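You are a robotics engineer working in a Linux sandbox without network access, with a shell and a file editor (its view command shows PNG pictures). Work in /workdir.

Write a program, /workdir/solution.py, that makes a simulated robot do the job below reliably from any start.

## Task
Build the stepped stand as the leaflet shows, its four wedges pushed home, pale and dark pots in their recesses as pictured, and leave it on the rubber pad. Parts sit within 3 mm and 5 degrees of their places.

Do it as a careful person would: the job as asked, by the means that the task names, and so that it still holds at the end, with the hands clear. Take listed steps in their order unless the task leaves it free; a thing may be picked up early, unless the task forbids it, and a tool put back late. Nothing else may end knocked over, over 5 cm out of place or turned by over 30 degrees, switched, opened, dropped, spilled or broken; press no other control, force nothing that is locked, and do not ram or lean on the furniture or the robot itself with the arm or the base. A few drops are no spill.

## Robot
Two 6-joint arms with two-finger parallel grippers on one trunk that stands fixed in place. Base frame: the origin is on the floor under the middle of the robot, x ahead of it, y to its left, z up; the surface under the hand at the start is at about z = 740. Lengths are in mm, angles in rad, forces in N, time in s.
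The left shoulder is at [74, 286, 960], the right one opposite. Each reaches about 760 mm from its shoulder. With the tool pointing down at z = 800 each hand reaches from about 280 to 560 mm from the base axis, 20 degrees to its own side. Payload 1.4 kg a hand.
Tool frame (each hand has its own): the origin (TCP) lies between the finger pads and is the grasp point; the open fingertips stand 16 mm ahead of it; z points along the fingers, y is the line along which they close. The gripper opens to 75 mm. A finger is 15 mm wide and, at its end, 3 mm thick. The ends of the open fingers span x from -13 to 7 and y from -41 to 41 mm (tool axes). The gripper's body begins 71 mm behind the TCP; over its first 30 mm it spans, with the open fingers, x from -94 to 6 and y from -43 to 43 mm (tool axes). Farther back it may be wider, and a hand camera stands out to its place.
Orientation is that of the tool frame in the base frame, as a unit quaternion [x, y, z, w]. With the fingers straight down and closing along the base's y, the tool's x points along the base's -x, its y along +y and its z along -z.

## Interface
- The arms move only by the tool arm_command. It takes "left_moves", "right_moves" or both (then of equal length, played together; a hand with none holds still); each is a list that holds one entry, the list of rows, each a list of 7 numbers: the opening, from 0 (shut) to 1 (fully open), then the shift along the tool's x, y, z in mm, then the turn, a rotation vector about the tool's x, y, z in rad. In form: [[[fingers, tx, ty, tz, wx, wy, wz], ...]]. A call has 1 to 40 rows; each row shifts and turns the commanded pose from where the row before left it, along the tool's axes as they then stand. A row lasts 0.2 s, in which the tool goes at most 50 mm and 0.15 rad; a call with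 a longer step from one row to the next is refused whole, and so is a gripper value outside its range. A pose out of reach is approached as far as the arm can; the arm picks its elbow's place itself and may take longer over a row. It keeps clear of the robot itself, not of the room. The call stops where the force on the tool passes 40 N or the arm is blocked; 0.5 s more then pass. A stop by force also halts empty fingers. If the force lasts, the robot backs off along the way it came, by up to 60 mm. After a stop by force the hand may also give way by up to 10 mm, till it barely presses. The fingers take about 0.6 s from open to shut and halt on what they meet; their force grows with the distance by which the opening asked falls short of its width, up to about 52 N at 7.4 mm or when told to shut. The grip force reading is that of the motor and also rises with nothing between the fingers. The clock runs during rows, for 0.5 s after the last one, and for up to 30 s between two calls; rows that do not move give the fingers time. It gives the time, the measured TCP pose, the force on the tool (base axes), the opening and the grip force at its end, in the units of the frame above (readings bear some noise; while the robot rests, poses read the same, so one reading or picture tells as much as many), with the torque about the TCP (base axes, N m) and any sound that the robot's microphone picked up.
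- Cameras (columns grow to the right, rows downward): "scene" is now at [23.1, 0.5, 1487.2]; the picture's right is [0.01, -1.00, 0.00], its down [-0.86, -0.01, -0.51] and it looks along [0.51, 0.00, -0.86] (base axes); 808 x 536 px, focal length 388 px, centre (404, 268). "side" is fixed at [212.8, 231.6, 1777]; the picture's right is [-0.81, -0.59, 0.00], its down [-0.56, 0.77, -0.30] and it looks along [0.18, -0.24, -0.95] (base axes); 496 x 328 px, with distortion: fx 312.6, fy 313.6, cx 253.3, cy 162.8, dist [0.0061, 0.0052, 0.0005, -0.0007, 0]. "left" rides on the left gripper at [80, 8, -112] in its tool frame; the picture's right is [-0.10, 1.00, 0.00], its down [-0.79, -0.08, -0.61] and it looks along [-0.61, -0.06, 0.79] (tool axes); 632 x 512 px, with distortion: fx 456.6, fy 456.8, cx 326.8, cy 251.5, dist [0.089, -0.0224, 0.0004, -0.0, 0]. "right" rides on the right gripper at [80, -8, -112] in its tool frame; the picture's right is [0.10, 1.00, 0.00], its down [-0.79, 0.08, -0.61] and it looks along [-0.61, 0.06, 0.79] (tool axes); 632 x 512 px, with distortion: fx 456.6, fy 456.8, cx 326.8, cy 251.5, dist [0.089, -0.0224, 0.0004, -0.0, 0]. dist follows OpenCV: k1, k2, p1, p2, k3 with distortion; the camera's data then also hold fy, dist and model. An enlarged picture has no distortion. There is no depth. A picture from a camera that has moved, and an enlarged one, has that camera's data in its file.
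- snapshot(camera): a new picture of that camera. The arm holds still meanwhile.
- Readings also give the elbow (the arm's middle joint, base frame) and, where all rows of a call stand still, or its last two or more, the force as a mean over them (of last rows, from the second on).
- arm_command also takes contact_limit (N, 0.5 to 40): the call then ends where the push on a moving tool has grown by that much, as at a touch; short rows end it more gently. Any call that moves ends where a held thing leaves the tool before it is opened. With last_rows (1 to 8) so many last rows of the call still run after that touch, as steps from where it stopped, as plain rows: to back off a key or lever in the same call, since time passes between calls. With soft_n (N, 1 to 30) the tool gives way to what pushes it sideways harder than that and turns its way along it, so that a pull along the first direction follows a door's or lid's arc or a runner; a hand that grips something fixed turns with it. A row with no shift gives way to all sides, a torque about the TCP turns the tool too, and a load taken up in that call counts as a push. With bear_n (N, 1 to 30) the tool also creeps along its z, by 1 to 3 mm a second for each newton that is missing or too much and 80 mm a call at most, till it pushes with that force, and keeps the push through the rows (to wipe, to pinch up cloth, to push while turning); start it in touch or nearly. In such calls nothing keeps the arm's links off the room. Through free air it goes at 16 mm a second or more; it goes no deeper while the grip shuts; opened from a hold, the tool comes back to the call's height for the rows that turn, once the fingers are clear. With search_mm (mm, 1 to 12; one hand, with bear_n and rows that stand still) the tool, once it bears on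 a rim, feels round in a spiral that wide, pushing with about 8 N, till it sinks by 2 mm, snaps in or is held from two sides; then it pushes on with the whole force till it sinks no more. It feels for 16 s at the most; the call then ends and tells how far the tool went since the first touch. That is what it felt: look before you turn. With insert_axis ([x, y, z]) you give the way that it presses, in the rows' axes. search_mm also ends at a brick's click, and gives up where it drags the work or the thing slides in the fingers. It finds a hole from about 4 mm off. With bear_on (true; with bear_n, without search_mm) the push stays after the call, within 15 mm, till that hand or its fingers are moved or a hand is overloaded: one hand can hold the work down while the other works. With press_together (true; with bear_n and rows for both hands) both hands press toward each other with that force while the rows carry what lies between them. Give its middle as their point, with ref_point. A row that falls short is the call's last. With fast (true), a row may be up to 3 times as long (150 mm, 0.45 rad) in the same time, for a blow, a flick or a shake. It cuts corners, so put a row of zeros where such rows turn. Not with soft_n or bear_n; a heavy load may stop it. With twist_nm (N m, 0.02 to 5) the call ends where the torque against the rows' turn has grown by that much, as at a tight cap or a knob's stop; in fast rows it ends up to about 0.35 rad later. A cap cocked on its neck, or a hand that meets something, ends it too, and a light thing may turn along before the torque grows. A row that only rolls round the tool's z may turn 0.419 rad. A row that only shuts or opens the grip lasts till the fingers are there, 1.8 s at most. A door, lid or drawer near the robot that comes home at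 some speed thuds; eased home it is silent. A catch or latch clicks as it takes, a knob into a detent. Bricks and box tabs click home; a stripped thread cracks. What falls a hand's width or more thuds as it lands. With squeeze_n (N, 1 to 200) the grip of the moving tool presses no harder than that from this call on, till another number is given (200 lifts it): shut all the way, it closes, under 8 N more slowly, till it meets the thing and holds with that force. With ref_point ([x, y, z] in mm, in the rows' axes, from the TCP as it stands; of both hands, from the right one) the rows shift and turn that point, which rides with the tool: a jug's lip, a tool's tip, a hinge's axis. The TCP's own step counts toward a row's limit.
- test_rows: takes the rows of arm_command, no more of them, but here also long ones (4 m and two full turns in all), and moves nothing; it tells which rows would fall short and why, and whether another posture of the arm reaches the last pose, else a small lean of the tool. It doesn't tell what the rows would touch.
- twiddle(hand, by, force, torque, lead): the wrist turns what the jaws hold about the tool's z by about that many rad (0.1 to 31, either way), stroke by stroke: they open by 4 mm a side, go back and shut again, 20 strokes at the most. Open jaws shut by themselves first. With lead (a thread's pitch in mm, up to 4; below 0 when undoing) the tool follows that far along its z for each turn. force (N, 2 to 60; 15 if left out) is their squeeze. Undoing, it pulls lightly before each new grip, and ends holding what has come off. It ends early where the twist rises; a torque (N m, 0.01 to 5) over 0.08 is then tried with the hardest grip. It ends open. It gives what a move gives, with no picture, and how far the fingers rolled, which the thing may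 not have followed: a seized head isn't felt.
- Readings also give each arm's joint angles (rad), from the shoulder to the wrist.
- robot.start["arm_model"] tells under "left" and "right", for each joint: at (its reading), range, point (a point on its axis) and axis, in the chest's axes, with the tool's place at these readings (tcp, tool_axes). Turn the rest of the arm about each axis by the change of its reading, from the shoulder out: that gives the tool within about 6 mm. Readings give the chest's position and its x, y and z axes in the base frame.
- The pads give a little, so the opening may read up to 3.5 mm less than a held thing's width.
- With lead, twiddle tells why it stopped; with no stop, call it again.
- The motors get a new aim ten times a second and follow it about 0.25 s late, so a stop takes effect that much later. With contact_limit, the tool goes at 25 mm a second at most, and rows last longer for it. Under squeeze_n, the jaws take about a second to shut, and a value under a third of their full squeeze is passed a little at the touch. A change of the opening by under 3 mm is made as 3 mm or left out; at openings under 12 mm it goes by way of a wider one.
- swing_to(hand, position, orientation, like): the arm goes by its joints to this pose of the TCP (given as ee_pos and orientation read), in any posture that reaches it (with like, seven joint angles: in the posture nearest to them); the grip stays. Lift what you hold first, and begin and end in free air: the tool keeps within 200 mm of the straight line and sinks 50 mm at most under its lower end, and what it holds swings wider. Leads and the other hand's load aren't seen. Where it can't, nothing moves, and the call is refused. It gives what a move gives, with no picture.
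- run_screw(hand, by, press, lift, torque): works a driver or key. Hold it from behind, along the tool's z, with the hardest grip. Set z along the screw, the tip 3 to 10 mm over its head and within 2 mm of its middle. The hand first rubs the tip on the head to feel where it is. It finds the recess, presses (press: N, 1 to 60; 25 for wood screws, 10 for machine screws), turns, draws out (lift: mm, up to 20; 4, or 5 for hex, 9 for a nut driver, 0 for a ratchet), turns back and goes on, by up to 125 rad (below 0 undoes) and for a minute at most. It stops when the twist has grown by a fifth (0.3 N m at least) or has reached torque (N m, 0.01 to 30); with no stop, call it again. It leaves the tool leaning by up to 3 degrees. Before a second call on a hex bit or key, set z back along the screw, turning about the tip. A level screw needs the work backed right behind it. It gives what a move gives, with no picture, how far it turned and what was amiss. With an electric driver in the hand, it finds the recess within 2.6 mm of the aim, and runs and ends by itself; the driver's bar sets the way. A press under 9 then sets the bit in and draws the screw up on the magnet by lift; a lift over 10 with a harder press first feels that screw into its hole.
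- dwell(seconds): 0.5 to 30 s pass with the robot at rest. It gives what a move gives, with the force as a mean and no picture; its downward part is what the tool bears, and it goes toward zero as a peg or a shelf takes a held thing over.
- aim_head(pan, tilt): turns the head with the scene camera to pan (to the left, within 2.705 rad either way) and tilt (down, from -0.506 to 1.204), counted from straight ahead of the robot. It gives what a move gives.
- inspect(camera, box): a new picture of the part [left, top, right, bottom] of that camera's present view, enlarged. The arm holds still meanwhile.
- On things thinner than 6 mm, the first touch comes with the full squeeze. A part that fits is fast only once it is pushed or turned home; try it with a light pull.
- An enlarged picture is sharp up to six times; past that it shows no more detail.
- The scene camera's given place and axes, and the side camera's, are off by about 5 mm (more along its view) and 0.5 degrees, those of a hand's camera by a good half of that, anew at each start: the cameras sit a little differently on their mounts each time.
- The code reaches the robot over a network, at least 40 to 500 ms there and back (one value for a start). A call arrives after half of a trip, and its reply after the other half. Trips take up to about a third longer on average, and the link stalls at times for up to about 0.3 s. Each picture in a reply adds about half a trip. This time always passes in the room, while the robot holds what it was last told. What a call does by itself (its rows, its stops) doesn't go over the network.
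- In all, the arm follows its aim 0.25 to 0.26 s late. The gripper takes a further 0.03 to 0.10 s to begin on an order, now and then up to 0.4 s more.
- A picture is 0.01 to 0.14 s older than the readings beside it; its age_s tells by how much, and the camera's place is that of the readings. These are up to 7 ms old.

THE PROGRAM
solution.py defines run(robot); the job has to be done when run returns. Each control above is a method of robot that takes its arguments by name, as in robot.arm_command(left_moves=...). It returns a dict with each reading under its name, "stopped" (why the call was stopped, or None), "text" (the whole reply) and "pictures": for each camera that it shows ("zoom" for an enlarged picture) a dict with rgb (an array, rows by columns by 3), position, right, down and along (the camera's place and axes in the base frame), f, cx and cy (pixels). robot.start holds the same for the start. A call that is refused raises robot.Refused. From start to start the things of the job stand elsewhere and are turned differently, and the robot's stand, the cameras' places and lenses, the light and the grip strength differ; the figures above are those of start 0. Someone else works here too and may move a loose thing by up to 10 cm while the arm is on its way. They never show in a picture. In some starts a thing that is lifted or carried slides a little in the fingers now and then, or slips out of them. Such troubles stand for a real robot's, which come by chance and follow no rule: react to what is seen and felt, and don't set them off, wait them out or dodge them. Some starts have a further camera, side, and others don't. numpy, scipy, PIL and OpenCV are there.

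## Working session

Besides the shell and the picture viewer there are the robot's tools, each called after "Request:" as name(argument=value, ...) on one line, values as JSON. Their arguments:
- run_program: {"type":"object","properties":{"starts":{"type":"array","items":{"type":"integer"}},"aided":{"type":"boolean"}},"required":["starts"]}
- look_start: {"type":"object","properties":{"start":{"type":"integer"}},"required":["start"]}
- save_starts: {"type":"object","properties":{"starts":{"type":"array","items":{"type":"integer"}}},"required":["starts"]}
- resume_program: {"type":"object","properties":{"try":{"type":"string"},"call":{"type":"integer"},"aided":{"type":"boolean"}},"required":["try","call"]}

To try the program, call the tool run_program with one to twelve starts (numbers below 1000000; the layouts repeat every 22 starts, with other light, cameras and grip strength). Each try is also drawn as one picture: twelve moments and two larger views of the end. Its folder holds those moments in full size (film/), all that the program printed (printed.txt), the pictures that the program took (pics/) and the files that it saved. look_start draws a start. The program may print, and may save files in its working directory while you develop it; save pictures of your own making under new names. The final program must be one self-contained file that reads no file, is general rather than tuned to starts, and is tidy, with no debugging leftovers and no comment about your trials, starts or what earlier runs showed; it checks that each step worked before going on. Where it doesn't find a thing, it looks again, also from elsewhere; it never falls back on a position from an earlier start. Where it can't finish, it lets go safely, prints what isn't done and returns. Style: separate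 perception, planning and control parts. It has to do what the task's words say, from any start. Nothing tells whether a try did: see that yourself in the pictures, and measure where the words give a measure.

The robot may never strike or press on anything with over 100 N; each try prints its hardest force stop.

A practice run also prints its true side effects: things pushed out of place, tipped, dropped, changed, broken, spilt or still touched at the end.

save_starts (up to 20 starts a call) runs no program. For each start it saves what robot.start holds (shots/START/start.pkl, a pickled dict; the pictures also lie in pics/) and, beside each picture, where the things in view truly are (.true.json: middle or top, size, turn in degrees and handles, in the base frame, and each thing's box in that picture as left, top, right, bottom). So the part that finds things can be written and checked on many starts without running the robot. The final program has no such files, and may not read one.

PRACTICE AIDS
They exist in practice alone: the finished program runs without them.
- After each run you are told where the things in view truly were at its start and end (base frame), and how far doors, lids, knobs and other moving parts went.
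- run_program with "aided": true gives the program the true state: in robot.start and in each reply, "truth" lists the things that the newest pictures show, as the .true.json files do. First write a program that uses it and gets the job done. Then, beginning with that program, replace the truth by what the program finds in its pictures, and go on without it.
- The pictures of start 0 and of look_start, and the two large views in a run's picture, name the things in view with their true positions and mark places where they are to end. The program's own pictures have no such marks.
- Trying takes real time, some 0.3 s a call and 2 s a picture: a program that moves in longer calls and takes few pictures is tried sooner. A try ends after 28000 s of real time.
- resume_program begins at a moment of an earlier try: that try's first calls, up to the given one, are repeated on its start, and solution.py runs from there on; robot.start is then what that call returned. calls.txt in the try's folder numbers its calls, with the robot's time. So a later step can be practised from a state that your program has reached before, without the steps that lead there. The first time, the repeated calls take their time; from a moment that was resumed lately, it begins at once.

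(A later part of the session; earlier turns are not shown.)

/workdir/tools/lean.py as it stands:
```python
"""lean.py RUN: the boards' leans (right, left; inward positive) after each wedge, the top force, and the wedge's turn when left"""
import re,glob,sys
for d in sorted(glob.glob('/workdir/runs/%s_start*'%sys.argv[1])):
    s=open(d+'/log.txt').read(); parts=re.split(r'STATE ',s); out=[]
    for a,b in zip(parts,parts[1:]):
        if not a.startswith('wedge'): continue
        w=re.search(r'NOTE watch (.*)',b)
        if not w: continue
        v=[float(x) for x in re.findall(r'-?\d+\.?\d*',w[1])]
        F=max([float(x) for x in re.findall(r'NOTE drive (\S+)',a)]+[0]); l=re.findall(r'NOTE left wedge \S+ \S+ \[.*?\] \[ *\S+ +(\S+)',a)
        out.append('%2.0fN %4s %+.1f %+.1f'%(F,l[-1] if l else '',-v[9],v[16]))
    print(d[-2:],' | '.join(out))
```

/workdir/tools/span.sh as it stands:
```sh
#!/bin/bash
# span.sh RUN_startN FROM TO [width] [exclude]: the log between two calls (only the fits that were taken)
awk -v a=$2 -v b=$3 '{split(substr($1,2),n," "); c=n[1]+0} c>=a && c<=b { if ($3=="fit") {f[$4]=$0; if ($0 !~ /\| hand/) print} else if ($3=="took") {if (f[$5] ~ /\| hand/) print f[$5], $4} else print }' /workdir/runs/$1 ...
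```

Request:
run_program(starts=[60,61,62,63,66,68,71,72,73,74,75,76], aided=true)

```text
start 60: the program ran to its end; ended at 1752 s after 1033 calls; force stops 0; side effects: none; picture: runs/052_start60/film.png
truly, at the start (base frame, mm): rubber pad top [415.0, 0.0, 744.0], turned -90.0 degrees; stepped side board middle [399.0, -179.0, 847.0], turned 0.0 degrees; stepped side board middle [399.0, -231.0, 847.0], turned 0.0 degrees; tenoned stretcher middle [563.0, 267.0, 746.0], turned -93.0 degrees; tenoned stretcher middle [631.0, 186.0, 746.0], turned -87.0 degrees; wedge middle [570.0, -259.0, 765.0], turned 0.0 degrees; wedge middle [570.0, -293.0, 765.0], turned 0.0 degrees; wedge middle [570.0, -327.0, 765.0], turned 0.0 degrees; wedge middle [570.0, -361.0, 765.0], turned 0.0 degrees; step shelf middle [300.0, 266.0, 745.0], turned -91.0 degrees; pale little pot middle [296.0, -299.0, 768.0], turned 93.0 degrees; dark little pot middle [291.0, -385.0, 768.0], turned 49.0 degrees; step shelf middle [394.0, 267.0, 745.0], turned -90.0 degrees; dark little pot middle [688.0, -295.0, 768.0], turned -107.0 degrees; pale little pot middle [490.0, -344.0, 768.0], turned 41.0 degrees; step shelf middle [488.0, 266.0, 745.0], turned -91.0 degrees
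truly, at the end (base frame, mm): rubber pad top [415.0, 0.0, 744.0], turned -90.0 degrees; stepped side board middle [408.0, -108.0, 847.0], turned 3.0 degrees; stepped side board middle [400.0, 63.0, 847.0], turned 3.0 degrees; tenoned stretcher middle [464.0, -19.0, 772.0], turned -87.0 degrees; tenoned stretcher middle [340.0, -26.0, 772.0], turned -87.0 degrees; wedge middle [345.0, -126.0, 777.0], turned 92.0 degrees; wedge middle [335.0, 74.0, 777.0], turned -86.0 degrees; wedge middle [469.0, -119.0, 778.0], turned -86.0 degrees; wedge middle [459.0, 80.0, 778.0], turned -86.0 degrees; step shelf middle [330.0, -27.0, 807.0], turned -87.0 degrees; pale little pot middle [327.0, 13.0, 835.0], turned -177.0 degrees; dark little pot middle [455.0, -60.0, 899.0], turned 93.0 degrees; step shelf middle [454.0, -20.0, 871.0], turned -88.0 degrees; dark little pot middle [390.0, 17.0, 867.0], turned -87.0 degrees; pale little pot middle [393.0, -63.0, 867.0], turned 93.0 degrees; step shelf middle [392.0, -23.0, 839.0], turned -87.0 degrees
The stand is built.

start 61: the program ran to its end; ended at 1544 s after 1023 calls; force stops 0; side effects: none; picture: runs/052_start61/film.png
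truly, at the start (base frame, mm): rubber pad top [365.0, -50.0, 744.0], turned -90.0 degrees; stepped side board middle [349.0, -229.0, 847.0], turned 0.0 degrees; stepped side board middle [349.0, -281.0, 847.0], turned 0.0 degrees; tenoned stretcher middle [514.0, 213.0, 746.0], turned -92.0 degrees; tenoned stretcher middle [571.0, 200.0, 746.0], turned -92.0 degrees; wedge middle [520.0, -309.0, 765.0], turned 0.0 degrees; wedge middle [520.0, -343.0, 765.0], turned 0.0 degrees; wedge middle [520.0, -377.0, 765.0], turned 0.0 degrees; wedge middle [520.0, -411.0, 765.0], turned 0.0 degrees; step shelf middle [257.0, 224.0, 745.0], turned -96.0 degrees; pale little pot middle [260.0, -341.0, 768.0], turned -95.0 degrees; dark little pot middle [255.0, -450.0, 768.0], turned 130.0 degrees; step shelf middle [353.0, 212.0, 745.0], turned -90.0 degrees; dark little pot middle [420.0, -411.0, 768.0], turned -76.0 degrees; pale little pot middle [339.0, -452.0, 768.0], turned 130.0 degrees; step shelf middle [437.0, 213.0, 745.0], turned -88.0 degrees
truly, at the end (base frame, mm): rubber pad top [365.0, -50.0, 744.0], turned -90.0 degrees; stepped side board middle [360.0, -153.0, 846.0], turned 3.0 degrees; stepped side board middle [351.0, 18.0, 847.0], turned 3.0 degrees; tenoned stretcher middle [415.0, -64.0, 772.0], turned -87.0 degrees; tenoned stretcher middle [291.0, -71.0, 772.0], turned -87.0 degrees; wedge middle [297.0, -171.0, 778.0], turned 93.0 degrees; wedge middle [286.0, 29.0, 779.0], turned -86.0 degrees; wedge middle [420.0, -164.0, 778.0], turned -86.0 degrees; wedge middle [409.0, 36.0, 778.0], turned -85.0 degrees; step shelf middle [281.0, -72.0, 807.0], turned -87.0 degrees; pale little pot middle [280.0, -31.0, 835.0], turned 3.0 degrees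; dark little pot middle [408.0, -105.0, 899.0], turned -177.0 degrees; step shelf middle [343.0, -68.0, 839.0], turned -87.0 degrees; dark little pot middle [283.0, -111.0, 835.0], turned -87.0 degrees; pale little pot middle [404.0, -24.0, 899.0], turned -177.0 degrees; step shelf middle [405.0, -65.0, 871.0], turned -87.0 degrees
The stand is built.

start 62: the program ran to its end; ended at 1986 s after 1232 calls; force stops 0; side effects: none; picture: runs/052_start62/film.png
truly, at the start (base frame, mm): rubber pad top [415.0, 0.0, 744.0], turned -90.0 degrees; stepped side board middle [400.0, -179.0, 847.0], turned 0.0 degrees; stepped side board middle [400.0, -231.0, 847.0], turned 0.0 degrees; tenoned stretcher middle [571.0, 259.0, 746.0], turned -93.0 degrees; tenoned stretcher middle [629.0, 265.0, 746.0], turned -90.0 degrees; wedge middle [570.0, -259.0, 765.0], turned 0.0 degrees; wedge middle [570.0, -293.0, 765.0], turned 0.0 degrees; wedge middle [570.0, -327.0, 765.0], turned 0.0 degrees; wedge middle [570.0, -361.0, 765.0], turned 0.0 degrees; step shelf middle [316.0, 271.0, 745.0], turned -88.0 degrees; pale little pot middle [482.0, -365.0, 768.0], turned -106.0 degrees; dark little pot middle [307.0, -333.0, 768.0], turned 166.0 degrees; step shelf middle [403.0, 262.0, 745.0], turned -90.0 degrees; dark little pot middle [675.0, -273.0, 768.0], turned 105.0 degrees; pale little pot middle [667.0, -398.0, 768.0], turned -81.0 degrees; step shelf middle [490.0, 264.0, 745.0], turned -94.0 degrees
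truly, at the end (base frame, mm): stepped side board middle [409.0, -110.0, 847.0], turned 2.0 degrees; stepped side board middle [404.0, 61.0, 846.0], turned 2.0 degrees; tenoned stretcher middle [465.0, -23.0, 772.0], turned -88.0 degrees; tenoned stretcher middle [342.0, -27.0, 772.0], turned -88.0 degrees; wedge middle [345.0, -127.0, 778.0], turned 91.0 degrees; wedge middle [338.0, 73.0, 778.0], turned -88.0 degrees; wedge middle [469.0, -123.0, 777.0], turned -88.0 degrees; wedge middle [462.0, 77.0, 779.0], turned -86.0 degrees; step shelf middle [393.0, -25.0, 839.0], turned -88.0 degrees; pale little pot middle [394.0, -64.0, 867.0], turned 1.0 degrees; dark little pot middle [333.0, -67.0, 835.0], turned -88.0 degrees; step shelf middle [332.0, -27.0, 807.0], turned -88.0 degrees; dark little pot middle [458.0, -63.0, 899.0], turned 91.0 degrees; pale little pot middle [455.0, 18.0, 899.0], turned 2.0 degrees; step shelf middle [456.0, -23.0, 871.0], turned -88.0 degrees; pale little pot middle [332.0, 12.0, 835.0], turned -88.0 degrees
The stand is built.

start 63: the program ran to its end; ended at 948 s after 659 calls; force stops 0; side effects: none; picture: runs/052_start63/film.png
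truly, at the start (base frame, mm): rubber pad top [365.0, -50.0, 744.0], turned -90.0 degrees; stepped side board middle [350.0, -229.0, 847.0], turned 0.0 degrees; stepped side board middle [350.0, -281.0, 847.0], turned 0.0 degrees; tenoned stretcher middle [514.0, 218.0, 746.0], turned -92.0 degrees; tenoned stretcher middle [568.0, 205.0, 746.0], turned -91.0 degrees; wedge middle [520.0, -309.0, 765.0], turned 0.0 degrees; wedge middle [520.0, -343.0, 765.0], turned 0.0 degrees; wedge middle [520.0, -377.0, 765.0], turned 0.0 degrees; wedge middle [520.0, -411.0, 765.0], turned 0.0 degrees; step shelf middle [265.0, 220.0, 745.0], turned -85.0 degrees; pale little pot middle [347.0, -370.0, 768.0], turned 27.0 degrees; dark little pot middle [450.0, -338.0, 768.0], turned 30.0 degrees; step shelf middle [356.0, 216.0, 745.0], turned -86.0 degrees; dark little pot middle [655.0, -386.0, 768.0], turned -136.0 degrees; pale little pot middle [540.0, -233.0, 768.0], turned 169.0 degrees; step shelf middle [445.0, 222.0, 745.0], turned -90.0 degrees
truly, at the end (base frame, mm): rubber pad top [365.0, -50.0, 744.0], turned -90.0 degrees; stepped side board middle [355.0, -154.0, 847.0], turned 1.0 degrees; stepped side board middle [353.0, 17.0, 847.0], turned 1.0 degrees; tenoned stretcher middle [414.0, -68.0, 772.0], turned -89.0 degrees; tenoned stretcher middle [290.0, -69.0, 772.0], turned -89.0 degrees; wedge middle [291.0, -169.0, 777.0], turned 91.0 degrees; wedge middle [289.0, 31.0, 779.0], turned -89.0 degrees; wedge middle [415.0, -168.0, 780.0], turned -89.0 degrees; wedge middle [501.0, -66.0, 751.0], turned 0.0 degrees; step shelf middle [265.0, 220.0, 745.0], turned -85.0 degrees; pale little pot middle [347.0, -370.0, 768.0], turned 27.0 degrees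; dark little pot middle [450.0, -338.0, 768.0], turned 30.0 degrees; step shelf middle [356.0, 216.0, 745.0], turned -86.0 degrees; dark little pot middle [655.0, -386.0, 768.0], turned -136.0 degrees; pale little pot middle [540.0, -233.0, 768.0], turned 169.0 degrees; step shelf middle [445.0, 222.0, 745.0], turned -90.0 degrees
Stopped: the wedge can't be stood up. Not done: the wedges, the shelves, the sign, the pots, the last check.

start 66: the program ran to its end; ended at 1663 s after 984 calls; force stops 0; side effects: none; picture: runs/052_start66/film.png
truly, at the start (base frame, mm): rubber pad top [415.0, 0.0, 744.0], turned -90.0 degrees; stepped side board middle [400.0, -179.0, 847.0], turned 0.0 degrees; stepped side board middle [400.0, -231.0, 847.0], turned 0.0 degrees; tenoned stretcher middle [567.0, 265.0, 746.0], turned -90.0 degrees; tenoned stretcher middle [631.0, 212.0, 746.0], turned -91.0 degrees; wedge middle [570.0, -259.0, 765.0], turned 0.0 degrees; wedge middle [570.0, -293.0, 765.0], turned 0.0 degrees; wedge middle [570.0, -327.0, 765.0], turned 0.0 degrees; wedge middle [570.0, -361.0, 765.0], turned 0.0 degrees; step shelf middle [315.0, 274.0, 745.0], turned -95.0 degrees; pale little pot middle [301.0, -360.0, 768.0], turned 123.0 degrees; dark little pot middle [572.0, -185.0, 768.0], turned -32.0 degrees; step shelf middle [403.0, 262.0, 745.0], turned -90.0 degrees; dark little pot middle [383.0, -283.0, 768.0], turned 42.0 degrees; pale little pot middle [461.0, -361.0, 768.0], turned -78.0 degrees; step shelf middle [491.0, 262.0, 745.0], turned -90.0 degrees
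truly, at the end (base frame, mm): rubber pad top [415.0, 0.0, 744.0], turned -90.0 degrees; stepped side board middle [404.0, -102.0, 846.0], turned 1.0 degrees; stepped side board middle [401.0, 69.0, 846.0], turned 1.0 degrees; tenoned stretcher middle [463.0, -16.0, 772.0], turned -89.0 degrees; tenoned stretcher middle [338.0, -18.0, 772.0], turned -89.0 degrees; wedge middle [340.0, -118.0, 778.0], turned 90.0 degrees; wedge middle [336.0, 82.0, 778.0], turned -88.0 degrees; wedge middle [465.0, -115.0, 778.0], turned -89.0 degrees; wedge middle [461.0, 84.0, 779.0], turned -87.0 degrees; step shelf middle [328.0, -18.0, 807.0], turned -89.0 degrees; pale little pot middle [451.0, 25.0, 899.0], turned -179.0 degrees; dark little pot middle [389.0, 23.0, 867.0], turned -89.0 degrees; step shelf middle [390.0, -17.0, 839.0], turned -89.0 degrees; dark little pot middle [329.0, -58.0, 835.0], turned 91.0 degrees; pale little pot middle [327.0, 22.0, 835.0], turned -88.0 degrees; step shelf middle [452.0, -15.0, 871.0], turned -89.0 degrees
The stand is built.

start 68: the program ran to its end; ended at 1753 s after 1124 calls; force stops 0; side effects: none; picture: runs/052_start68/film.png
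truly, at the start (base frame, mm): rubber pad top [415.0, -50.0, 744.0], turned -90.0 degrees; stepped side board middle [400.0, -229.0, 847.0], turned 0.0 degrees; stepped side board middle [400.0, -281.0, 847.0], turned 0.0 degrees; tenoned stretcher middle [574.0, 221.0, 746.0], turned -88.0 degrees; tenoned stretcher middle [629.0, 215.0, 746.0], turned -90.0 degrees; wedge middle [570.0, -309.0, 765.0], turned 0.0 degrees; wedge middle [570.0, -343.0, 765.0], turned 0.0 degrees; wedge middle [570.0, -377.0, 765.0], turned 0.0 degrees; wedge middle [570.0, -411.0, 765.0], turned 0.0 degrees; step shelf middle [305.0, 221.0, 745.0], turned -93.0 degrees; pale little pot middle [590.0, -215.0, 768.0], turned -18.0 degrees; dark little pot middle [302.0, -388.0, 768.0], turned -105.0 degrees; step shelf middle [407.0, 222.0, 745.0], turned -94.0 degrees; dark little pot middle [380.0, -382.0, 768.0], turned -25.0 degrees; pale little pot middle [414.0, -464.0, 768.0], turned 93.0 degrees; step shelf middle [491.0, 212.0, 745.0], turned -90.0 degrees
truly, at the end (base frame, mm): stepped side board middle [406.0, -162.0, 847.0], turned 2.0 degrees; stepped side board middle [401.0, 9.0, 846.0], turned 2.0 degrees; tenoned stretcher middle [463.0, -75.0, 772.0], turned -88.0 degrees; tenoned stretcher middle [339.0, -79.0, 772.0], turned -88.0 degrees; wedge middle [342.0, -178.0, 777.0], turned 92.0 degrees; wedge middle [336.0, 21.0, 777.0], turned -88.0 degrees; wedge middle [466.0, -175.0, 777.0], turned -89.0 degrees; wedge middle [460.0, 25.0, 778.0], turned -87.0 degrees; step shelf middle [328.0, -79.0, 807.0], turned -88.0 degrees; pale little pot middle [392.0, -116.0, 867.0], turned -88.0 degrees; dark little pot middle [389.0, -36.0, 867.0], turned 1.0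 degrees; step shelf middle [452.0, -75.0, 871.0], turned -88.0 degrees; dark little pot middle [330.0, -118.0, 835.0], turned 1.0 degrees; pale little pot middle [451.0, -35.0, 899.0], turned -179.0 degrees; step shelf middle [391.0, -77.0, 839.0], turned -88.0 degrees; pale little pot middle [328.0, -39.0, 835.0], turned 91.0 degrees
The stand is built.

start 71: the program ran to its end; ended at 2017 s after 1187 calls; force stops 0; side effects: none; picture: runs/052_start71/film.png
truly, at the start (base frame, mm): rubber pad top [365.0, -50.0, 744.0], turned -90.0 degrees; stepped side board middle [349.0, -229.0, 847.0], turned 0.0 degrees; stepped side board middle [349.0, -281.0, 847.0], turned 0.0 degrees; tenoned stretcher middle [523.0, 224.0, 746.0], turned -87.0 degrees; tenoned stretcher middle [589.0, 195.0, 746.0], turned -89.0 degrees; wedge middle [520.0, -309.0, 765.0], turned 0.0 degrees; wedge middle [520.0, -343.0, 765.0], turned 0.0 degrees; wedge middle [520.0, -377.0, 765.0], turned 0.0 degrees; wedge middle [520.0, -411.0, 765.0], turned 0.0 degrees; step shelf middle [272.0, 215.0, 745.0], turned -89.0 degrees; pale little pot middle [517.0, -240.0, 768.0], turned -29.0 degrees; dark little pot middle [264.0, -463.0, 768.0], turned 173.0 degrees; step shelf middle [360.0, 223.0, 745.0], turned -89.0 degrees; dark little pot middle [639.0, -312.0, 768.0], turned -27.0 degrees; pale little pot middle [387.0, -395.0, 768.0], turned -32.0 degrees; step shelf middle [441.0, 212.0, 745.0], turned -90.0 degrees
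truly, at the end (base frame, mm): stepped side board middle [354.0, -153.0, 847.0], turned 1.0 degrees; stepped side board middle [352.0, 18.0, 846.0], turned 1.0 degrees; tenoned stretcher middle [413.0, -67.0, 772.0], turned -89.0 degrees; tenoned stretcher middle [289.0, -69.0, 772.0], turned -89.0 degrees; wedge middle [287.0, 31.0, 777.0], turned -89.0 degrees; wedge middle [415.0, -167.0, 779.0], turned -89.0 degrees; wedge middle [411.0, 33.0, 778.0], turned -89.0 degrees; step shelf middle [279.0, -68.0, 807.0], turned -89.0 degrees; pale little pot middle [341.0, -108.0, 867.0], turned -89.0 degrees; dark little pot middle [402.0, -105.0, 899.0], turned -89.0 degrees; step shelf middle [402.0, -66.0, 871.0], turned -89.0 degrees; dark little pot middle [340.0, -27.0, 867.0], turned 1.0 degrees; pale little pot middle [277.0, -28.0, 835.0], turned 1.0 degrees; step shelf middle [340.0, -68.0, 839.0], turned -89.0 degrees; pale little pot middle [402.0, -25.0, 899.0], turned 1.0 degrees; dark little pot middle [280.0, -109.0, 835.0], turned 1.0 degrees
The stand is built.

start 72: the program ran to its end; ended at 1754 s after 1027 calls; force stops 0; side effects: none; picture: runs/052_start72/film.png
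truly, at the start (base frame, mm): rubber pad top [365.0, 0.0, 744.0], turned -90.0 degrees; stepped side board middle [349.0, -179.0, 847.0], turned 0.0 degrees; stepped side board middle [349.0, -231.0, 847.0], turned 0.0 degrees; tenoned stretcher middle [522.0, 248.0, 746.0], turned -87.0 degrees; tenoned stretcher middle [577.0, 299.0, 746.0], turned -91.0 degrees; wedge middle [520.0, -259.0, 765.0], turned 0.0 degrees; wedge middle [520.0, -293.0, 765.0], turned 0.0 degrees; wedge middle [520.0, -327.0, 765.0], turned 0.0 degrees; wedge middle [520.0, -361.0, 765.0], turned 0.0 degrees; step shelf middle [246.0, 261.0, 745.0], turned -91.0 degrees; pale little pot middle [549.0, -188.0, 768.0], turned -72.0 degrees; dark little pot middle [262.0, -300.0, 768.0], turned 67.0 degrees; step shelf middle [353.0, 260.0, 745.0], turned -91.0 degrees; dark little pot middle [613.0, -289.0, 768.0], turned 17.0 degrees; pale little pot middle [358.0, -325.0, 768.0], turned -67.0 degrees; step shelf middle [442.0, 291.0, 745.0], turned -96.0 degrees
truly, at the end (base frame, mm): rubber pad top [365.0, 0.0, 744.0], turned -90.0 degrees; stepped side board middle [345.0, -104.0, 847.0], turned -2.0 degrees; stepped side board middle [354.0, 67.0, 846.0], turned -2.0 degrees; tenoned stretcher middle [409.0, -21.0, 772.0], turned -92.0 degrees; tenoned stretcher middle [285.0, -16.0, 772.0], turned -92.0 degrees; wedge middle [281.0, -116.0, 778.0], turned 86.0 degrees; wedge middle [289.0, 84.0, 778.0], turned -91.0 degrees; wedge middle [405.0, -121.0, 777.0], turned -93.0 degrees; wedge middle [413.0, 79.0, 779.0], turned -91.0 degrees; step shelf middle [276.0, -16.0, 807.0], turned -93.0 degrees; pale little pot middle [400.0, 20.0, 899.0], turned -93.0 degrees;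 dark little pot middle [338.0, 23.0, 867.0], turned -3.0 degrees; step shelf middle [337.0, -18.0, 839.0], turned -93.0 degrees; dark little pot middle [273.0, -55.0, 835.0], turned -3.0 degrees; pale little pot middle [277.0, 25.0, 835.0], turned -93.0 degrees; step shelf middle [399.0, -20.0, 871.0], turned 87.0 degrees
The stand is built.

start 73: the program ran to its end; ended at 705 s after 460 calls; force stops 0; side effects: none; picture: runs/052_start73/film.png
truly, at the start (base frame, mm): rubber pad top [415.0, 0.0, 744.0], turned -90.0 degrees; stepped side board middle [399.0, -179.0, 847.0], turned 0.0 degrees; stepped side board middle [399.0, -231.0, 847.0], turned 0.0 degrees; tenoned stretcher middle [567.0, 265.0, 746.0], turned -90.0 degrees; tenoned stretcher middle [621.0, 272.0, 746.0], turned -93.0 degrees; wedge middle [570.0, -259.0, 765.0], turned 0.0 degrees; wedge middle [570.0, -293.0, 765.0], turned 0.0 degrees; wedge middle [570.0, -327.0, 765.0], turned 0.0 degrees; wedge middle [570.0, -361.0, 765.0], turned 0.0 degrees; step shelf middle [315.0, 262.0, 745.0], turned -90.0 degrees; pale little pot middle [307.0, -285.0, 768.0], turned -104.0 degrees; dark little pot middle [319.0, -389.0, 768.0], turned -15.0 degrees; step shelf middle [403.0, 262.0, 745.0], turned -90.0 degrees; dark little pot middle [389.0, -309.0, 768.0], turned -79.0 degrees; pale little pot middle [571.0, -187.0, 768.0], turned 27.0 degrees; step shelf middle [485.0, 274.0, 745.0], turned -94.0 degrees
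truly, at the end (base frame, mm): rubber pad top [415.0, 0.0, 744.0], turned -90.0 degrees; stepped side board middle [404.0, -105.0, 847.0], turned 1.0 degrees; stepped side board middle [401.0, 66.0, 847.0], turned 1.0 degrees; tenoned stretcher middle [462.0, -19.0, 772.0], turned -89.0 degrees; tenoned stretcher middle [338.0, -20.0, 773.0], turned -89.0 degrees; wedge middle [340.0, -120.0, 779.0], turned 91.0 degrees; wedge middle [337.0, 79.0, 777.0], turned -89.0 degrees; wedge middle [339.0, -26.0, 799.0], turned 91.0 degrees; wedge middle [570.0, -361.0, 765.0], turned 0.0 degrees; step shelf middle [315.0, 262.0, 745.0], turned -90.0 degrees; pale little pot middle [307.0, -285.0, 768.0], turned -104.0 degrees; dark little pot middle [319.0, -389.0, 768.0], turned -15.0 degrees; step shelf middle [403.0, 262.0, 745.0], turned -90.0 degrees; dark little pot middle [389.0, -309.0, 768.0], turned -79.0 degrees; pale little pot middle [571.0, -187.0, 768.0], turned 27.0 degrees; step shelf middle [485.0, 274.0, 745.0], turned -94.0 degrees
Stopped: the wedge can't be brought to its place. Not done: the wedges, the shelves, the sign, the pots, the last check.

start 74: the program ran to its end; ended at 1884 s after 1216 calls; force stops 0; side effects: none; picture: runs/052_start74/film.png
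truly, at the start (base frame, mm): rubber pad top [415.0, 0.0, 744.0], turned -90.0 degrees; stepped side board middle [399.0, -179.0, 847.0], turned 0.0 degrees; stepped side board middle [399.0, -231.0, 847.0], turned 0.0 degrees; tenoned stretcher middle [569.0, 252.0, 746.0], turned -88.0 degrees; tenoned stretcher middle [629.0, 254.0, 746.0], turned -90.0 degrees; wedge middle [570.0, -259.0, 765.0], turned 0.0 degrees; wedge middle [570.0, -293.0, 765.0], turned 0.0 degrees; wedge middle [570.0, -327.0, 765.0], turned 0.0 degrees; wedge middle [570.0, -361.0, 765.0], turned 0.0 degrees; step shelf middle [314.0, 260.0, 745.0], turned -90.0 degrees; pale little pot middle [323.0, -298.0, 768.0], turned 44.0 degrees; dark little pot middle [317.0, -396.0, 768.0], turned -92.0 degrees; step shelf middle [414.0, 266.0, 745.0], turned -90.0 degrees; dark little pot middle [429.0, -301.0, 768.0], turned -67.0 degrees; pale little pot middle [394.0, -383.0, 768.0], turned -77.0 degrees; step shelf middle [498.0, 261.0, 745.0], turned -88.0 degrees
truly, at the end (base frame, mm): rubber pad top [415.0, 0.0, 744.0], turned -90.0 degrees; stepped side board middle [409.0, -99.0, 847.0], turned 2.0 degrees; stepped side board middle [404.0, 73.0, 846.0], turned 2.0 degrees; tenoned stretcher middle [466.0, -11.0, 772.0], turned -88.0 degrees; tenoned stretcher middle [342.0, -15.0, 772.0], turned -88.0 degrees; wedge middle [346.0, -115.0, 779.0], turned 91.0 degrees; wedge middle [339.0, 85.0, 778.0], turned -87.0 degrees; wedge middle [469.0, -111.0, 778.0], turned -89.0 degrees; wedge middle [462.0, 89.0, 778.0], turned -87.0 degrees; step shelf middle [456.0, -11.0, 871.0], turned -88.0 degrees; pale little pot middle [331.0, 25.0, 835.0], turned 92.0 degrees; dark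 little pot middle [393.0, 28.0, 867.0], turned 2.0 degrees; step shelf middle [332.0, -15.0, 807.0], turned -88.0 degrees; dark little pot middle [334.0, -55.0, 835.0], turned -88.0 degrees; pale little pot middle [455.0, 28.0, 899.0], turned 1.0 degrees; step shelf middle [393.0, -13.0, 839.0], turned -88.0 degrees
The stand is built.

start 75: the program ran to its end; ended at 1779 s after 1071 calls; force stops 0; side effects: none; picture: runs/052_start75/film.png
truly, at the start (base frame, mm): rubber pad top [365.0, -50.0, 744.0], turned -90.0 degrees; stepped side board middle [350.0, -229.0, 847.0], turned 0.0 degrees; stepped side board middle [350.0, -281.0, 847.0], turned 0.0 degrees; tenoned stretcher middle [518.0, 220.0, 746.0], turned -89.0 degrees; tenoned stretcher middle [587.0, 159.0, 746.0], turned -87.0 degrees; wedge middle [520.0, -309.0, 765.0], turned 0.0 degrees; wedge middle [520.0, -343.0, 765.0], turned 0.0 degrees; wedge middle [520.0, -377.0, 765.0], turned 0.0 degrees; wedge middle [520.0, -411.0, 765.0], turned 0.0 degrees; step shelf middle [277.0, 212.0, 745.0], turned -90.0 degrees; pale little pot middle [331.0, -331.0, 768.0], turned -9.0 degrees; dark little pot middle [239.0, -341.0, 768.0], turned -83.0 degrees; step shelf middle [358.0, 210.0, 745.0], turned -87.0 degrees; dark little pot middle [587.0, -359.0, 768.0], turned -89.0 degrees; pale little pot middle [408.0, -434.0, 768.0], turned 117.0 degrees; step shelf middle [442.0, 223.0, 745.0], turned -89.0 degrees
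truly, at the end (base frame, mm): stepped side board middle [355.0, -154.0, 846.0], turned 3.0 degrees; stepped side board middle [348.0, 17.0, 847.0], turned 3.0 degrees; tenoned stretcher middle [411.0, -65.0, 772.0], turned -87.0 degrees; tenoned stretcher middle [287.0, -71.0, 772.0], turned -87.0 degrees; wedge middle [292.0, -171.0, 778.0], turned 92.0 degrees; wedge middle [282.0, 29.0, 778.0], turned -87.0 degrees; wedge middle [416.0, -165.0, 777.0], turned -87.0 degrees; wedge middle [407.0, 35.0, 778.0], turned -85.0 degrees; step shelf middle [339.0, -68.0, 839.0], turned -88.0 degrees; pale little pot middle [275.0, -32.0, 835.0], turned 3.0 degrees; dark little pot middle [279.0, -113.0, 835.0], turned 2.0 degrees; step shelf middle [277.0, -72.0, 807.0], turned -87.0 degrees; dark little pot middle [337.0, -28.0, 867.0], turned -88.0 degrees; pale little pot middle [400.0, -27.0, 899.0], turned -178.0 degrees; step shelf middle [401.0, -66.0, 871.0], turned -88.0 degrees; pale little pot middle [341.0, -108.0, 867.0], turned -87.0 degrees
The stand is built.

start 76: the program ran to its end; ended at 1638 s after 1058 calls; force stops 0; side effects: none; picture: runs/052_start76/film.png
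truly, at the start (base frame, mm): rubber pad top [415.0, -50.0, 744.0], turned -90.0 degrees; stepped side board middle [399.0, -229.0, 847.0], turned 0.0 degrees; stepped side board middle [399.0, -281.0, 847.0], turned 0.0 degrees; tenoned stretcher middle [557.0, 102.0, 746.0], turned 89.0 degrees; tenoned stretcher middle [651.0, 254.0, 746.0], turned -87.0 degrees; wedge middle [570.0, -309.0, 765.0], turned 0.0 degrees; wedge middle [570.0, -343.0, 765.0], turned 0.0 degrees; wedge middle [570.0, -377.0, 765.0], turned 0.0 degrees; step shelf middle [323.0, 210.0, 745.0], turned -87.0 degrees; pale little pot middle [313.0, -376.0, 768.0], turned 46.0 degrees; dark little pot middle [307.0, -465.0, 768.0], turned -101.0 degrees; step shelf middle [413.0, 210.0, 745.0], turned -88.0 degrees; dark little pot middle [702.0, -420.0, 768.0], turned 166.0 degrees; pale little pot middle [395.0, -427.0, 768.0], turned -107.0 degrees; step shelf middle [494.0, 232.0, 745.0], turned -90.0 degrees; pale little pot middle [485.0, -377.0, 768.0], turned 68.0 degrees
truly, at the end (base frame, mm): rubber pad top [415.0, -50.0, 744.0], turned -90.0 degrees; stepped side board middle [403.0, -157.0, 846.0], turned 1.0 degrees; stepped side board middle [399.0, 15.0, 846.0], turned 1.0 degrees; tenoned stretcher middle [461.0, -70.0, 772.0], turned 91.0 degrees; tenoned stretcher middle [337.0, -73.0, 772.0], turned -89.0 degrees; wedge middle [339.0, -173.0, 778.0], turned 89.0 degrees; wedge middle [334.0, 27.0, 779.0], turned -88.0 degrees; wedge middle [463.0, -170.0, 777.0], turned -89.0 degrees; wedge middle [459.0, 30.0, 779.0], turned -87.0 degrees; step shelf middle [451.0, -71.0, 871.0], turned -89.0 degrees; pale little pot middle [390.0, -112.0, 867.0], turned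 91.0 degrees; dark little pot middle [388.0, -31.0, 867.0], turned 1.0 degrees; step shelf middle [327.0, -72.0, 807.0], turned -89.0 degrees; dark little pot middle [328.0, -112.0, 835.0], turned -179.0 degrees; pale little pot middle [450.0, -31.0, 899.0], turned 1.0 degrees; step shelf middle [389.0, -71.0, 839.0], turned -89.0 degrees
The stand is built.
```

```bash
cd /workdir; python3 tools/score.py 052 2>&1 | cut -c1-200; python3 tools/lean.py 052; grep "TROUBLE" runs/052_start*/log.txt | sed 's/runs.052_start//; s/.log.txt//; s/  */ /g; s/NOTE TROUBLE//' | cut -c1-110; grep -c "NOTE narrow" runs/052_start*/log.txt | sed 's/runs.052_start//; s/.log.txt//' | tr '\n' ' '; grep -h "NOTE gape" runs/052_start*/log.txt | awk '$NF>4' | wc -l
```

```text
052_start60 span 171 str . . | wed 0,-0,-2.5 1,1,-1.5 0,-0,-1.5 | she . . . | sig  | pot . . . . .
052_start61 span 171 str . . | wed 1,-0,-1.5 0,0,-0.5 -0,0,-1.5 -1,1,-1.5 | she . . . | sig  | pot . . . .
052_start62 span 171 str . . | wed 0,-1,-1.5 -1,-1,-1.5 0,-0,-2.5 -1,-0,-0.5 | she . . . | sig  | pot . . . . .
052_start63 span 171 str . . | wed 0,0,-2.5 1,0,-0.5 0,-0,0.5 far | she far far far | sig  | pot far far far far
052_start66 span 171 str . . | wed 0,-0,-1.5 -0,-0,-1.5 1,0,-1.5 1,-1,-0.5 | she . . . | sig  | pot . . . .
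052_start68 span 171 str . . | wed 0,0,-2.5 -0,-1,-2.5 0,-0,-2.5 -0,-0,-1.5 | she . . . | sig  | pot . . . . .
052_start71 span 171 str . . | wed -0,-1,-2.5 1,-0,-0.5 -0,-0,-1.5 | she . . . | sig  | pot . -1,2,-0.5 . . . .
052_start72 span 171 str . . | wed 1,-1,-1.5 -1,-1,-1.5 1,1,-2.5 -1,1,-0.5 | she . . . | sig  | pot . . . .
052_start73 span 171 str . . | wed 0,1,-0.5 1,-0,-2.5 far far | she far far far | sig  | pot far far far far
052_start74 span 172 str . . | wed -0,-0,-1.5 0,0,-1.5 -1,0,-1.5 | she . . . | sig  | pot . . . . .
052_start75 span 171 str . . | wed 1,0,-1.5 -1,0,-1.5 1,1,-2.5 0,1,-1.5 | she . . . | sig  | pot . . . . .
052_start76 span 172 str . . | wed -0,-0,-0.5 0,-0,-2.5 1,-0,-0.5 | she . . . | sig  | pot . . . . .
60 22N -0.2 +0.0 -0.1 | 12N  0.7 +0.2 -0.2 | 12N -0.1 +0.0 +0.0 | 17N  0.4 +0.2 -0.1
61 12N -0.2 +0.0 -0.2 | 17N  0.6 +0.0 -0.2 | 22N   0. +0.1 +0.4 | 17N  0.1 +0.3 -0.1
62 17N -0.3 +0.0 -0.2 | 17N  0.3 +0.1 -0.2 | 17N  0.1 +0.0 -0.2 | 22N  0.2 +0.2 -0.2
63 22N -0.3 +0.3 -0.1 | 22N  0.1 +0.7 -0.0 | 26N  0.6 +0.1 +0.4
66 12N  0.1 -0.1 -0.2 | 17N  0.1 +0.1 -0.3 | 14N   0. -0.0 -0.1 | 12N  0.9 +0.1 -0.1
68 22N  0.3 +0.0 -0.0 | 22N   2. +0.3 +0.8 | 12N  0.2 +0.1 +1.0 | 12N   1. +0.5 +0.0
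71 22N  0.4 +0.0 -0.1 | 17N  0.8 +1.7 -0.1 | 12N -0.1 +0.3 +0.1 | 12N  0.4 +0.8 +0.1
72 12N -0.4 +0.0 -0.2 | 12N -0.1 +0.0 +0.3 | 12N  0.2 +0.0 +0.0 | 17N  0.2 +0.3 -0.2
73 22N -0.2 -0.2 -0.2 | 17N  1.2 +0.3 +0.3
74 12N  -0. -0.0 -0.2 | 17N   0. +0.1 -0.4 | 12N  0.1 -0.0 -0.1 | 22N  0.5 +0.4 -0.1
75 12N -0.2 -0.0 -0.1 | 17N  0.7 +0.0 +0.3 | 17N  0.1 +0.1 +0.3 | 22N  0.6 +0.1 +0.2
76 17N -0.2 -0.0 +0.2 | 12N -0.3 +0.2 +0.1 | 22N -0.1 +0.0 +0.2 | 12N -0.1 +0.5 +0.1
60:[207 345s]  the board went astray [415.3 122. 745.2] [ 0. 0.5 -0.6] [405.0, -107.0, 847.0] yaw 1.0 tilt 89 
62:[821 1312s]  the shelf went astray [484.5 264.7 740. ] [ 0. -0. -4.] [393.0, -25.0, 839.0] yaw -88.0 tilt 0
63:[580 857s]  the wedge went astray [414.6 -66.2 777.1] [-0.1 -1.9 0.3] [291.0, -169.0, 777.0] yaw 91.0 tilt 
63:[643 924s]  the wedge can't be stood up
63:[648 930s]  the wedge can't be stood up
63:[653 938s]  the wedge can't be stood up
63:[658 945s]  the wedge can't be stood up
72:[732 1250s]  the sign can't be made out in the hand
73:[431 676s]  the wedge can't be brought to its place
73:[438 682s]  the wedge can't be brought to its place
73:[445 689s]  the wedge can't be brought to its place
73:[452 695s]  the wedge can't be brought to its place
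73:[459 702s]  the wedge can't be brought to its place
75:[949 1578s]  the pot went astray [ 564.2 -253.8 740. ] [ 0. 0. 32.3] [275.0, -32.0, 835.0] yaw 3.0 tilt 0 z
60:1 61:1 62:1 63:0 66:1 68:1 71:1 72:1 73:0 74:1 75:1 76:1 4
```

```bash
cd /workdir && grep STATE runs/052_start63/log.txt | tail -2; N=44 tools/span.sh 052_start63 545 612 190 "> (route)"
```

```text
[462 680s] STATE wedge -1 1 step 12
[553 813s] STATE wedge 1 1 step 13
[545] r 5 at [409.7 -170.6 793.3] miss [5.1 4.7 5.5] F [-0.4 -0.4 26.9] o 5.90
[545] drive 26.40 25.09 [-6 -7.1 -0 ] [0.7 -0.4 -0.2] [-0.4 -0.4 26.9]
[546] r 6 at [414.4 -167.9 802.3] miss [0.9 1.6 -1.1] F [-2.7 -1 1.5] o 5.90
[548] fit 268 247/0.73 919/0.86 | hand 0/0.00 d[0.2 -0 -0.2] [-0 -0.2 -0.1]; wedge 0/0.00 d[0 0 0] [0 0 0]; stand 596/0.81 d[0.3 -0.4 0 ] [0 0 -0.5]; board 391/0.74 d[-0 -0 -0] [0.7 0 -0 ] c
[548] driven 15.92 [0.2 -0.5 -0 ] 
[548] > leave right stand 
[548] > let_go right stand 
[549] r 2 at [414.5 -168.3 802.6] miss [-0.1 0.5 -0.1] F [-0.1 0 1.6] o 5.90
[550] r 1 at [415.3 -168.1 802.6] miss [-0.9 0.4 -0.1] F [-0.6 -0.1 0.4] o 19.00
[551] r 5 at [414.5 -176.3 824.8] miss [0.8 -1.9 2.7] F [1.7 -1 -0.9] o 19.00
[553] fit 270 387/0.76 1023/0.81 | hand 0/0.00 d[0.1 0 0.6] [0.1 -0.2 0.1]; wedge 6/0.95 d[-0.2 0.1 0 ] [-0 -0 -0]; stand 723/0.76 d[-0.2 -0.2 -0 ] [0 0 0.2] calm
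[553] left wedge True 15.93 [-0.7 0.1 2.7] [-0 0.6 -0 ] 
[553] > attempt 
[553] STATE wedge 1 1 step 13
[553] > wedge 
[553] route [[415.0, -176.0, 844.0], [290.0, -399.0, 1015.0]] 0.0s
[554] r 24 at [289.7 -400.4 1013.6] miss [0.3 1.2 1.4] F [-0.2 0.2 0.5] o 19.00
[554] > review 
[555] fit 272 185/0.91 | pot 185/0.91 d[-0.1 -0.2 -0 ] [0 0 0.8]
[555] fit 273 150/0.92 | pot 150/0.92 d[0.2 -0.2 -0 ] [0 0 0.5]
[555] fit 274 158/0.91 | pot 158/0.91 d[0.2 0 -0 ] [-0 -0 0.2]
[555] fit 275 148/0.91 | pot 148/0.91 d[0 0 -0] [-0 0 0.1]
[555] fit 276 181/0.92 | pot 181/0.92 d[-0 0 0] [0 0 0.4]
[555] fit 277 170/0.91 | pot 170/0.91 d[0.1 -0.3 -0 ] [-0 0 0.1]
[555] > watch
[556] > fit_frame 
[556] fit 278 1023/0.89 | stand 1023/0.89 d[0.2 0.3 0 ] [-0 -0 -0.2]; board 360/0.85 d[-0.3 -0 0 ] [-0.1 -0 0 ]; board 223/0.85 d[-0.2 0.7 0 ] [0.4 0 0.5]; stretcher 217/0.94 d[0.4 -0.3 0.1]
[556] fit 279 1023/0.89 | stand 1023/0.89 d[-0 0 0] [-0 0 -0]; board 360/0.85 d[-0 0 0] [-0 -0 0]; board 223/0.85 d[-0 0 0] [0 0 0]; stretcher 217/0.94 d[0 -0 0] [-0 -0 0]
[556] watch [354.2 -67.5 744 ] [-0.1 0 0.4] [-0.4 -86 0 ] [-0.1 -0 0 ] 0.85 [-0.2 86.7 0 ] [0.4 0 0.5] 0.85
[556] > spans 
[556] gape 1.06
[556] > spans 
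[556] > spans 
[556] gape 1.06
[556] > spans 
[556] > spans 
[556] > spans 
[556] > fetch left 
[556] > easiest left 
[556] > choose left wedge 
[556] chose None 0.0s
[556] > pass_on left wedge 
[556] > nearer_arms wedge
[556] > spots wedge left
```

```bash
cd /workdir && grep STATE runs/052_start73/log.txt | tail -1; N=30 tools/span.sh 052_start73 408 432 190 "> (route)"
```

```text
[403 624s] STATE wedge -1 1 step 12
[408] fit 218 355/0.82 | hand 0/0.00 d[-0.4 0.4 1.1] [-0.1 -0.1 -0.2]; wedge 72/0.83 d[-0.1 1.4 -0 ] [2.7 -0 1.2] calm
[409] r 5 at [569.4 -320.4 807.4] miss [-0.1 -1.1 -0.1] F [-0.6 0.3 0.2] o 18.70
[410] fit 220 374/0.80 | hand 0/0.00 d[0.2 -0 -1 ] [0.2 0.1 0.1]; wedge 72/0.82 d[-0.1 0.1 -0 ] [0 0.7 0.5] calm
[411] r 4 at [570 -322.7 794.2] miss [-0.3 1.2 -0.3] F [0.1 0.3 0.9] o 18.70
[412] r 3 at [571.2 -322.6 793.3] miss [-1.4 1.2 -1.9] F [-0.7 -0.3 0.9] o 18.70
[413] r 3 at [569.7 -322 791.1] miss [0.1 0.6 0.3] F [0.4 0.3 -0.1] o 18.70
[414] r 1 at [570.1 -321.7 790.7] miss [-0.3 0.2 0.7] F [-0.1 -0.8 0.2] o 5.90
[415] r 6 at [569.4 -321.7 812 ] miss [0.7 0.1 3.7] F [-0.3 0.2 -0.3] o 5.90
[416] fit 223 399/0.82 | hand 63/0.90 d[-0.1 -0.3 0 ] [-0 0.3 0.1]; wedge 63/0.90 d[8.8 0.1 -2.2] [0 -7.9 -0.2] WIDE
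[416] route [[570.0, -322.0, 858.0], [431.0, -159.0, 961.0], [345.0, -26.0, 858.0], [345.0, -26.0, 841.0]] 1.8s
[417] r 33 at [345.2 -27.3 841.1] miss [-0.1 1.2 -0.2] F [-0.2 -0.7 1 ] o 5.90
[418] fit 224 403/0.72 | hand 63/0.86 d[-1.1 -0.3 -1.1] [-0.4 -0.4 0.2]; wedge 63/0.86 d[0.5 0.2 -0.1] [0.1 -0.2 0.6] calm
[419] r 4 at [344.5 -26.5 827.9] miss [0.6 0.4 1.9] F [1.6 0.2 -0.1] o 5.90
[420] r 3 at [343.5 -25.9 828.9] miss [1.5 -0.2 1 ] F [0.4 -0.3 0 ] o 5.90
[421] r 3 at [346 -26.7 830 ] miss [-1 0.6 -0.2] F [0.5 0.6 0.2] o 5.90
[422] r 3 at [346.1 -26.8 830 ] miss [-1 0.7 -0.2] F [0.7 -1 -0.1] o 5.90
[423] r 5 at [345.4 -27.1 826.1] miss [-0.3 1 -1.2] F [-0.4 -0.5 0.8] o 5.90
[423] > let_go right
[424] r 2 at [345.3 -27.1 826.6] miss [0.1 0 -0.5] F [-0.4 0.6 -1.3] o 5.90
[425] r 1 at [345 -27.2 826 ] miss [0.4 0.1 0 ] F [-0.6 0.1 0.6] o 13.00
[426] r 1 at [345.1 -27.2 826 ] miss [0.3 0.1 0.1] F [0.3 1.4 -0.9] o 18.90
[427] r 7 at [344.9 -27.6 871.2] miss [0.2 0.4 -0.2] F [0.6 1 0.3] o 18.90
[428] fit 227 575/0.79 | hand 0/0.00 d[-0.2 0.1 -0.8] [-0.1 -0.2 0.2]; wedge 86/0.96 d[0.7 1 -3.6] [1.4 2.6 -0.7] WIDE
[428] route [[290.0, -345.0, 1015.0]] 0.0s
[429] r 22 at [289.9 -346.2 1014 ] miss [0.1 1.1 1 ] F [-0.2 0.3 -0.8] o 18.90
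[429] > find wedge
[430] fit 228 86/0.63 | wedge 86/0.63 d[-5.9 -2.3 -0 ] [-0 0 1.6]
[430] fit 229 85/0.65 | wedge 85/0.65 d[-5.9 -2.5 -0.2] [-0.1 0.1 1.8]
[430] > seek 
[430] > outlooks 
```

```bash
cd /workdir && N=40 tools/span.sh 052_start63 557 590 200 "> (route|choose|room|spots)|chose|^\[5[0-9]*\] fit [0-9]* [0-9/.]* \| (pot|stand)"; echo; N=24 tools/span.sh 052_start73 431 436 200 "> (route|choose)"
```

```text
[557] r 14 at [509.6 -411.9 836.5] miss [0 2.3 -0.2] F [-1.2 -0.5 -0.7] o 19.00
[558] fit 280 260/0.85 | hand 0/0.00 d[0.5 0.4 -0.8] [-0.2 -0 -0.2]; wedge 72/0.88 d[-0.2 0.5 -0 ] [1.6 0.5 2.1] calm
[559] r 5 at [510.9 -409.4 806.7] miss [-1.1 -1.4 0.6] F [-0.1 -0.1 -0.6] o 19.00
[560] r 3 at [509.3 -411.3 806.5] miss [0.5 0.5 0.8] F [-1.3 0.9 0 ] o 19.00
[561] fit 282 245/0.81 | hand 0/0.00 d[-0.1 0.3 -1.1] [0 0 0]; wedge 46/0.86 d[-0 0.1 -0 ] [0.3 0.6 0.2] calm
[562] r 4 at [510.8 -411.5 794.2] miss [-0.5 0.5 -0.3] F [-0.3 1.1 0.5] o 19.00
[563] r 3 at [511.1 -412.2 792.3] miss [-0.8 1.2 -0.9] F [-0.5 0.2 -0.3] o 19.00
[564] r 3 at [510.6 -412.1 791.3] miss [-0.3 1.1 0.1] F [-1 0.1 -0.3] o 19.00
[565] r 3 at [509.6 -411.6 790.9] miss [0.6 0.6 0.5] F [-1 0.4 0.3] o 19.00
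[566] r 3 at [511.5 -410.6 791.7] miss [-1.2 -0.4 -0.3] F [0.8 -0.7 0.5] o 19.00
[567] r 1 at [512.5 -411.1 792 ] miss [-2.2 0.1 -0.6] F [0.9 -0.6 1.3] o 5.80
[568] r 6 at [512 -410.6 814.5] miss [0.5 -0.5 2.5] F [-0.5 -0.4 -0.4] o 5.80
[569] fit 284 205/0.82 | hand 59/0.76 d[0.5 0 -0.2] [-0 0.2 -0 ]; wedge 59/0.76 d[0 -0.6 0.5] [-0.7 0.6 -0.4] calm
[569] route [[511.0, -411.0, 855.0], [492.0, -299.0, 932.0], [485.0, -84.0, 1005.0], [406.0, -67.0, 854.0], [406.0, -67.0, 837.0]] 0.6s
[570] r 36 at [407 -68.6 837.7] miss [-1.4 1.4 -0.4] F [0.8 -0.6 0.3] o 5.80
[571] fit 286 585/0.73 | hand 64/0.74 d[-0.2 -0 0.4] [-0.4 -0.2 0.1]; wedge 64/0.74 d[0.8 0.1 -0.2] [0.2 -0.5 -0.3] calm
[572] r 4 at [406.1 -67.8 826.8] miss [-0.3 0.7 -0.6] F [0.2 0.1 -0.5] o 5.80
[573] r 3 at [406.1 -67.8 826.8] miss [-0.3 0.6 -0.6] F [-0.4 0 0.3] o 5.80
[574] r 3 at [405.6 -67.1 826.2] miss [0.2 -0 -0 ] F [-0.9 -0.9 -0.2] o 5.80
[575] r 5 at [406.5 -66.2 824.2] miss [-0.7 -0.9 -2.9] F [-0.1 0.8 3.8] o 5.80
[575] > let_go right
[576] r 2 at [406.1 -66.3 824.1] miss [0.5 0.1 0 ] F [-1.5 -2.1 0.9] o 5.80
[577] r 1 at [406.2 -65.8 824.3] miss [0.4 -0.4 -0.2] F [0.4 -1.3 -0.7] o 12.70
[578] r 1 at [406.2 -65.8 824.3] miss [0.4 -0.4 -0.1] F [0.1 -0.5 1 ] o 18.70
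[579] r 7 at [405.1 -66.3 866.6] miss [1.1 0.4 2.7] F [-0.1 -0.5 -0.7] o 18.70
[580] fit 288 585/0.69 | hand 0/0.00 d[-0.2 -1.3 0.9] [-0.3 0.2 -0 ]; wedge 87/0.19 d[-0.5 0.7 0 ] [-0 -0 0.4] calm
[580] TROUBLE the wedge went astray [414.6 -66.2 777.1] [-0.1 -1.9 0.3] 
[580] > recover 
[581] l 2 at [302.9 401.8 1002.9] miss [-1.6 -0.5 -0.6] F [-0.5 -0.2 -0.1] o 18.70
[582] l 3 at [304.4 402.4 1003.3] miss [-1.5 -0.7 -0.4] F [-0.5 -1 -0.3] o 18.70
[583] r 2 at [405.3 -66.3 866.5] miss [-0.2 0.1 0.2] F [0.1 -0.4 0.2] o 18.70
[584] r 3 at [405.3 -66.4 866.5] miss [0 0 -0] F [-0.3 -0.1 0.6] o 18.70
[584] route [[301.0, -254.0, 980.0], [290.0, -399.0, 1015.0]] 0.1s
[585] r 19 at [289.8 -399.4 1014.1] miss [0.2 0.1 0.9] F [0.3 0.1 -0.3] o 18.70
[585] > watch
[586] > fit_frame 
[586] fit 290 1030/0.89 | stand 1030/0.89 d[0 0.1 0 ] [-0 0 -0]; board 359/0.84 d[-0.3 -0.1 0 ] [-0 -0 0]; board 230/0.84 d[-0.2 0.6 0 ] [0.4 0 0.6]; stretcher 217/0.94 d[0.4 -0.3 0.1] [-0 -0.8 0 ]
[586] fit 291 1031/0.89 | stand 1031/0.89 d[-0 -0 0] [-0 0 -0]; board 359/0.84 d[-0 0 0] [-0 -0 0]; board 231/0.84 d[-0 0 0] [0 0 0]; stretcher 217/0.94 d[0 -0 0] [-0 -0 0]
[586] watch [354.3 -67.5 744 ] [-0.1 0 0.4] [-0.3 -86.1 0 ] [-0 -0 0] 0.84 [-0.2 86.6 0 ] [0.4 0 0.6] 0.84
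[586] > find wedge

[431] fit 230 45/0.81 | wedge 45/0.81 d[-0.4 -2.8 0 ] [0 -0 -1]
[431] fit 231 65/0.59 | wedge 65/0.59 d[2.5 0.1 -0.5] [0 0.3 -0 ]
[431] fit 232 73/0.51 | wedge 73/0.51 d[-2.6 0.2 1 ] [0.1 0.2 -0.2]
[431] fit 233 33/0.43 | wedge 33/0.43 d[-1.5 -0.2 4 ] [0.4 4.2 0.2]
[431] fit 234 84/0.29 | wedge 84/0.29 d[1.6 -0.2 -1.9] [0.5 -0.3 0.3]
[431] fit 235 45/0.81 | wedge 45/0.81 d[0 -0 0] [0 -0 -0.1]
[431] chose None 0.0s
[431] > pass_on right wedge 
[431] > nearer_arms wedge
[431] > spots wedge right
[431] chose (array([0., 0., 30]), 'lean 8', 'merit -0.0') 0.0s
[431] chose None 0.0s
[431] chose (array([0., 0., 30]), 'lean 8', 'merit -0.0') 0.0s
[431] chose None 0.0s
[431] chose (array([0., 0., 30]), 'lean 8', 'merit -0.0') 0.0s
[431] chose None 0.0s
[431] TROUBLE the wedge can't be brought to its place
[431] > recover 
[432] l 2 at [301.1 400.4 997.8] miss [-0.8 0.3 0.2] F [0 1.4 -0.4] o 18.70
[433] l 3 at [301.3 400.5 997.4] miss [-0.2 -0.2 0.4] F [0.2 0.9 0.3] o 18.70
[434] r 2 at [290.4 -346.3 1014.4] miss [-0.3 0.1 -0.1] F [-0.9 0.5 -0.3] o 18.90
[435] r 3 at [290.4 -346.3 1014.4] miss [0 0 0] F [-0.3 0.8 -0.3] o 18.90
[435] > watch
[436] > fit_frame 
```

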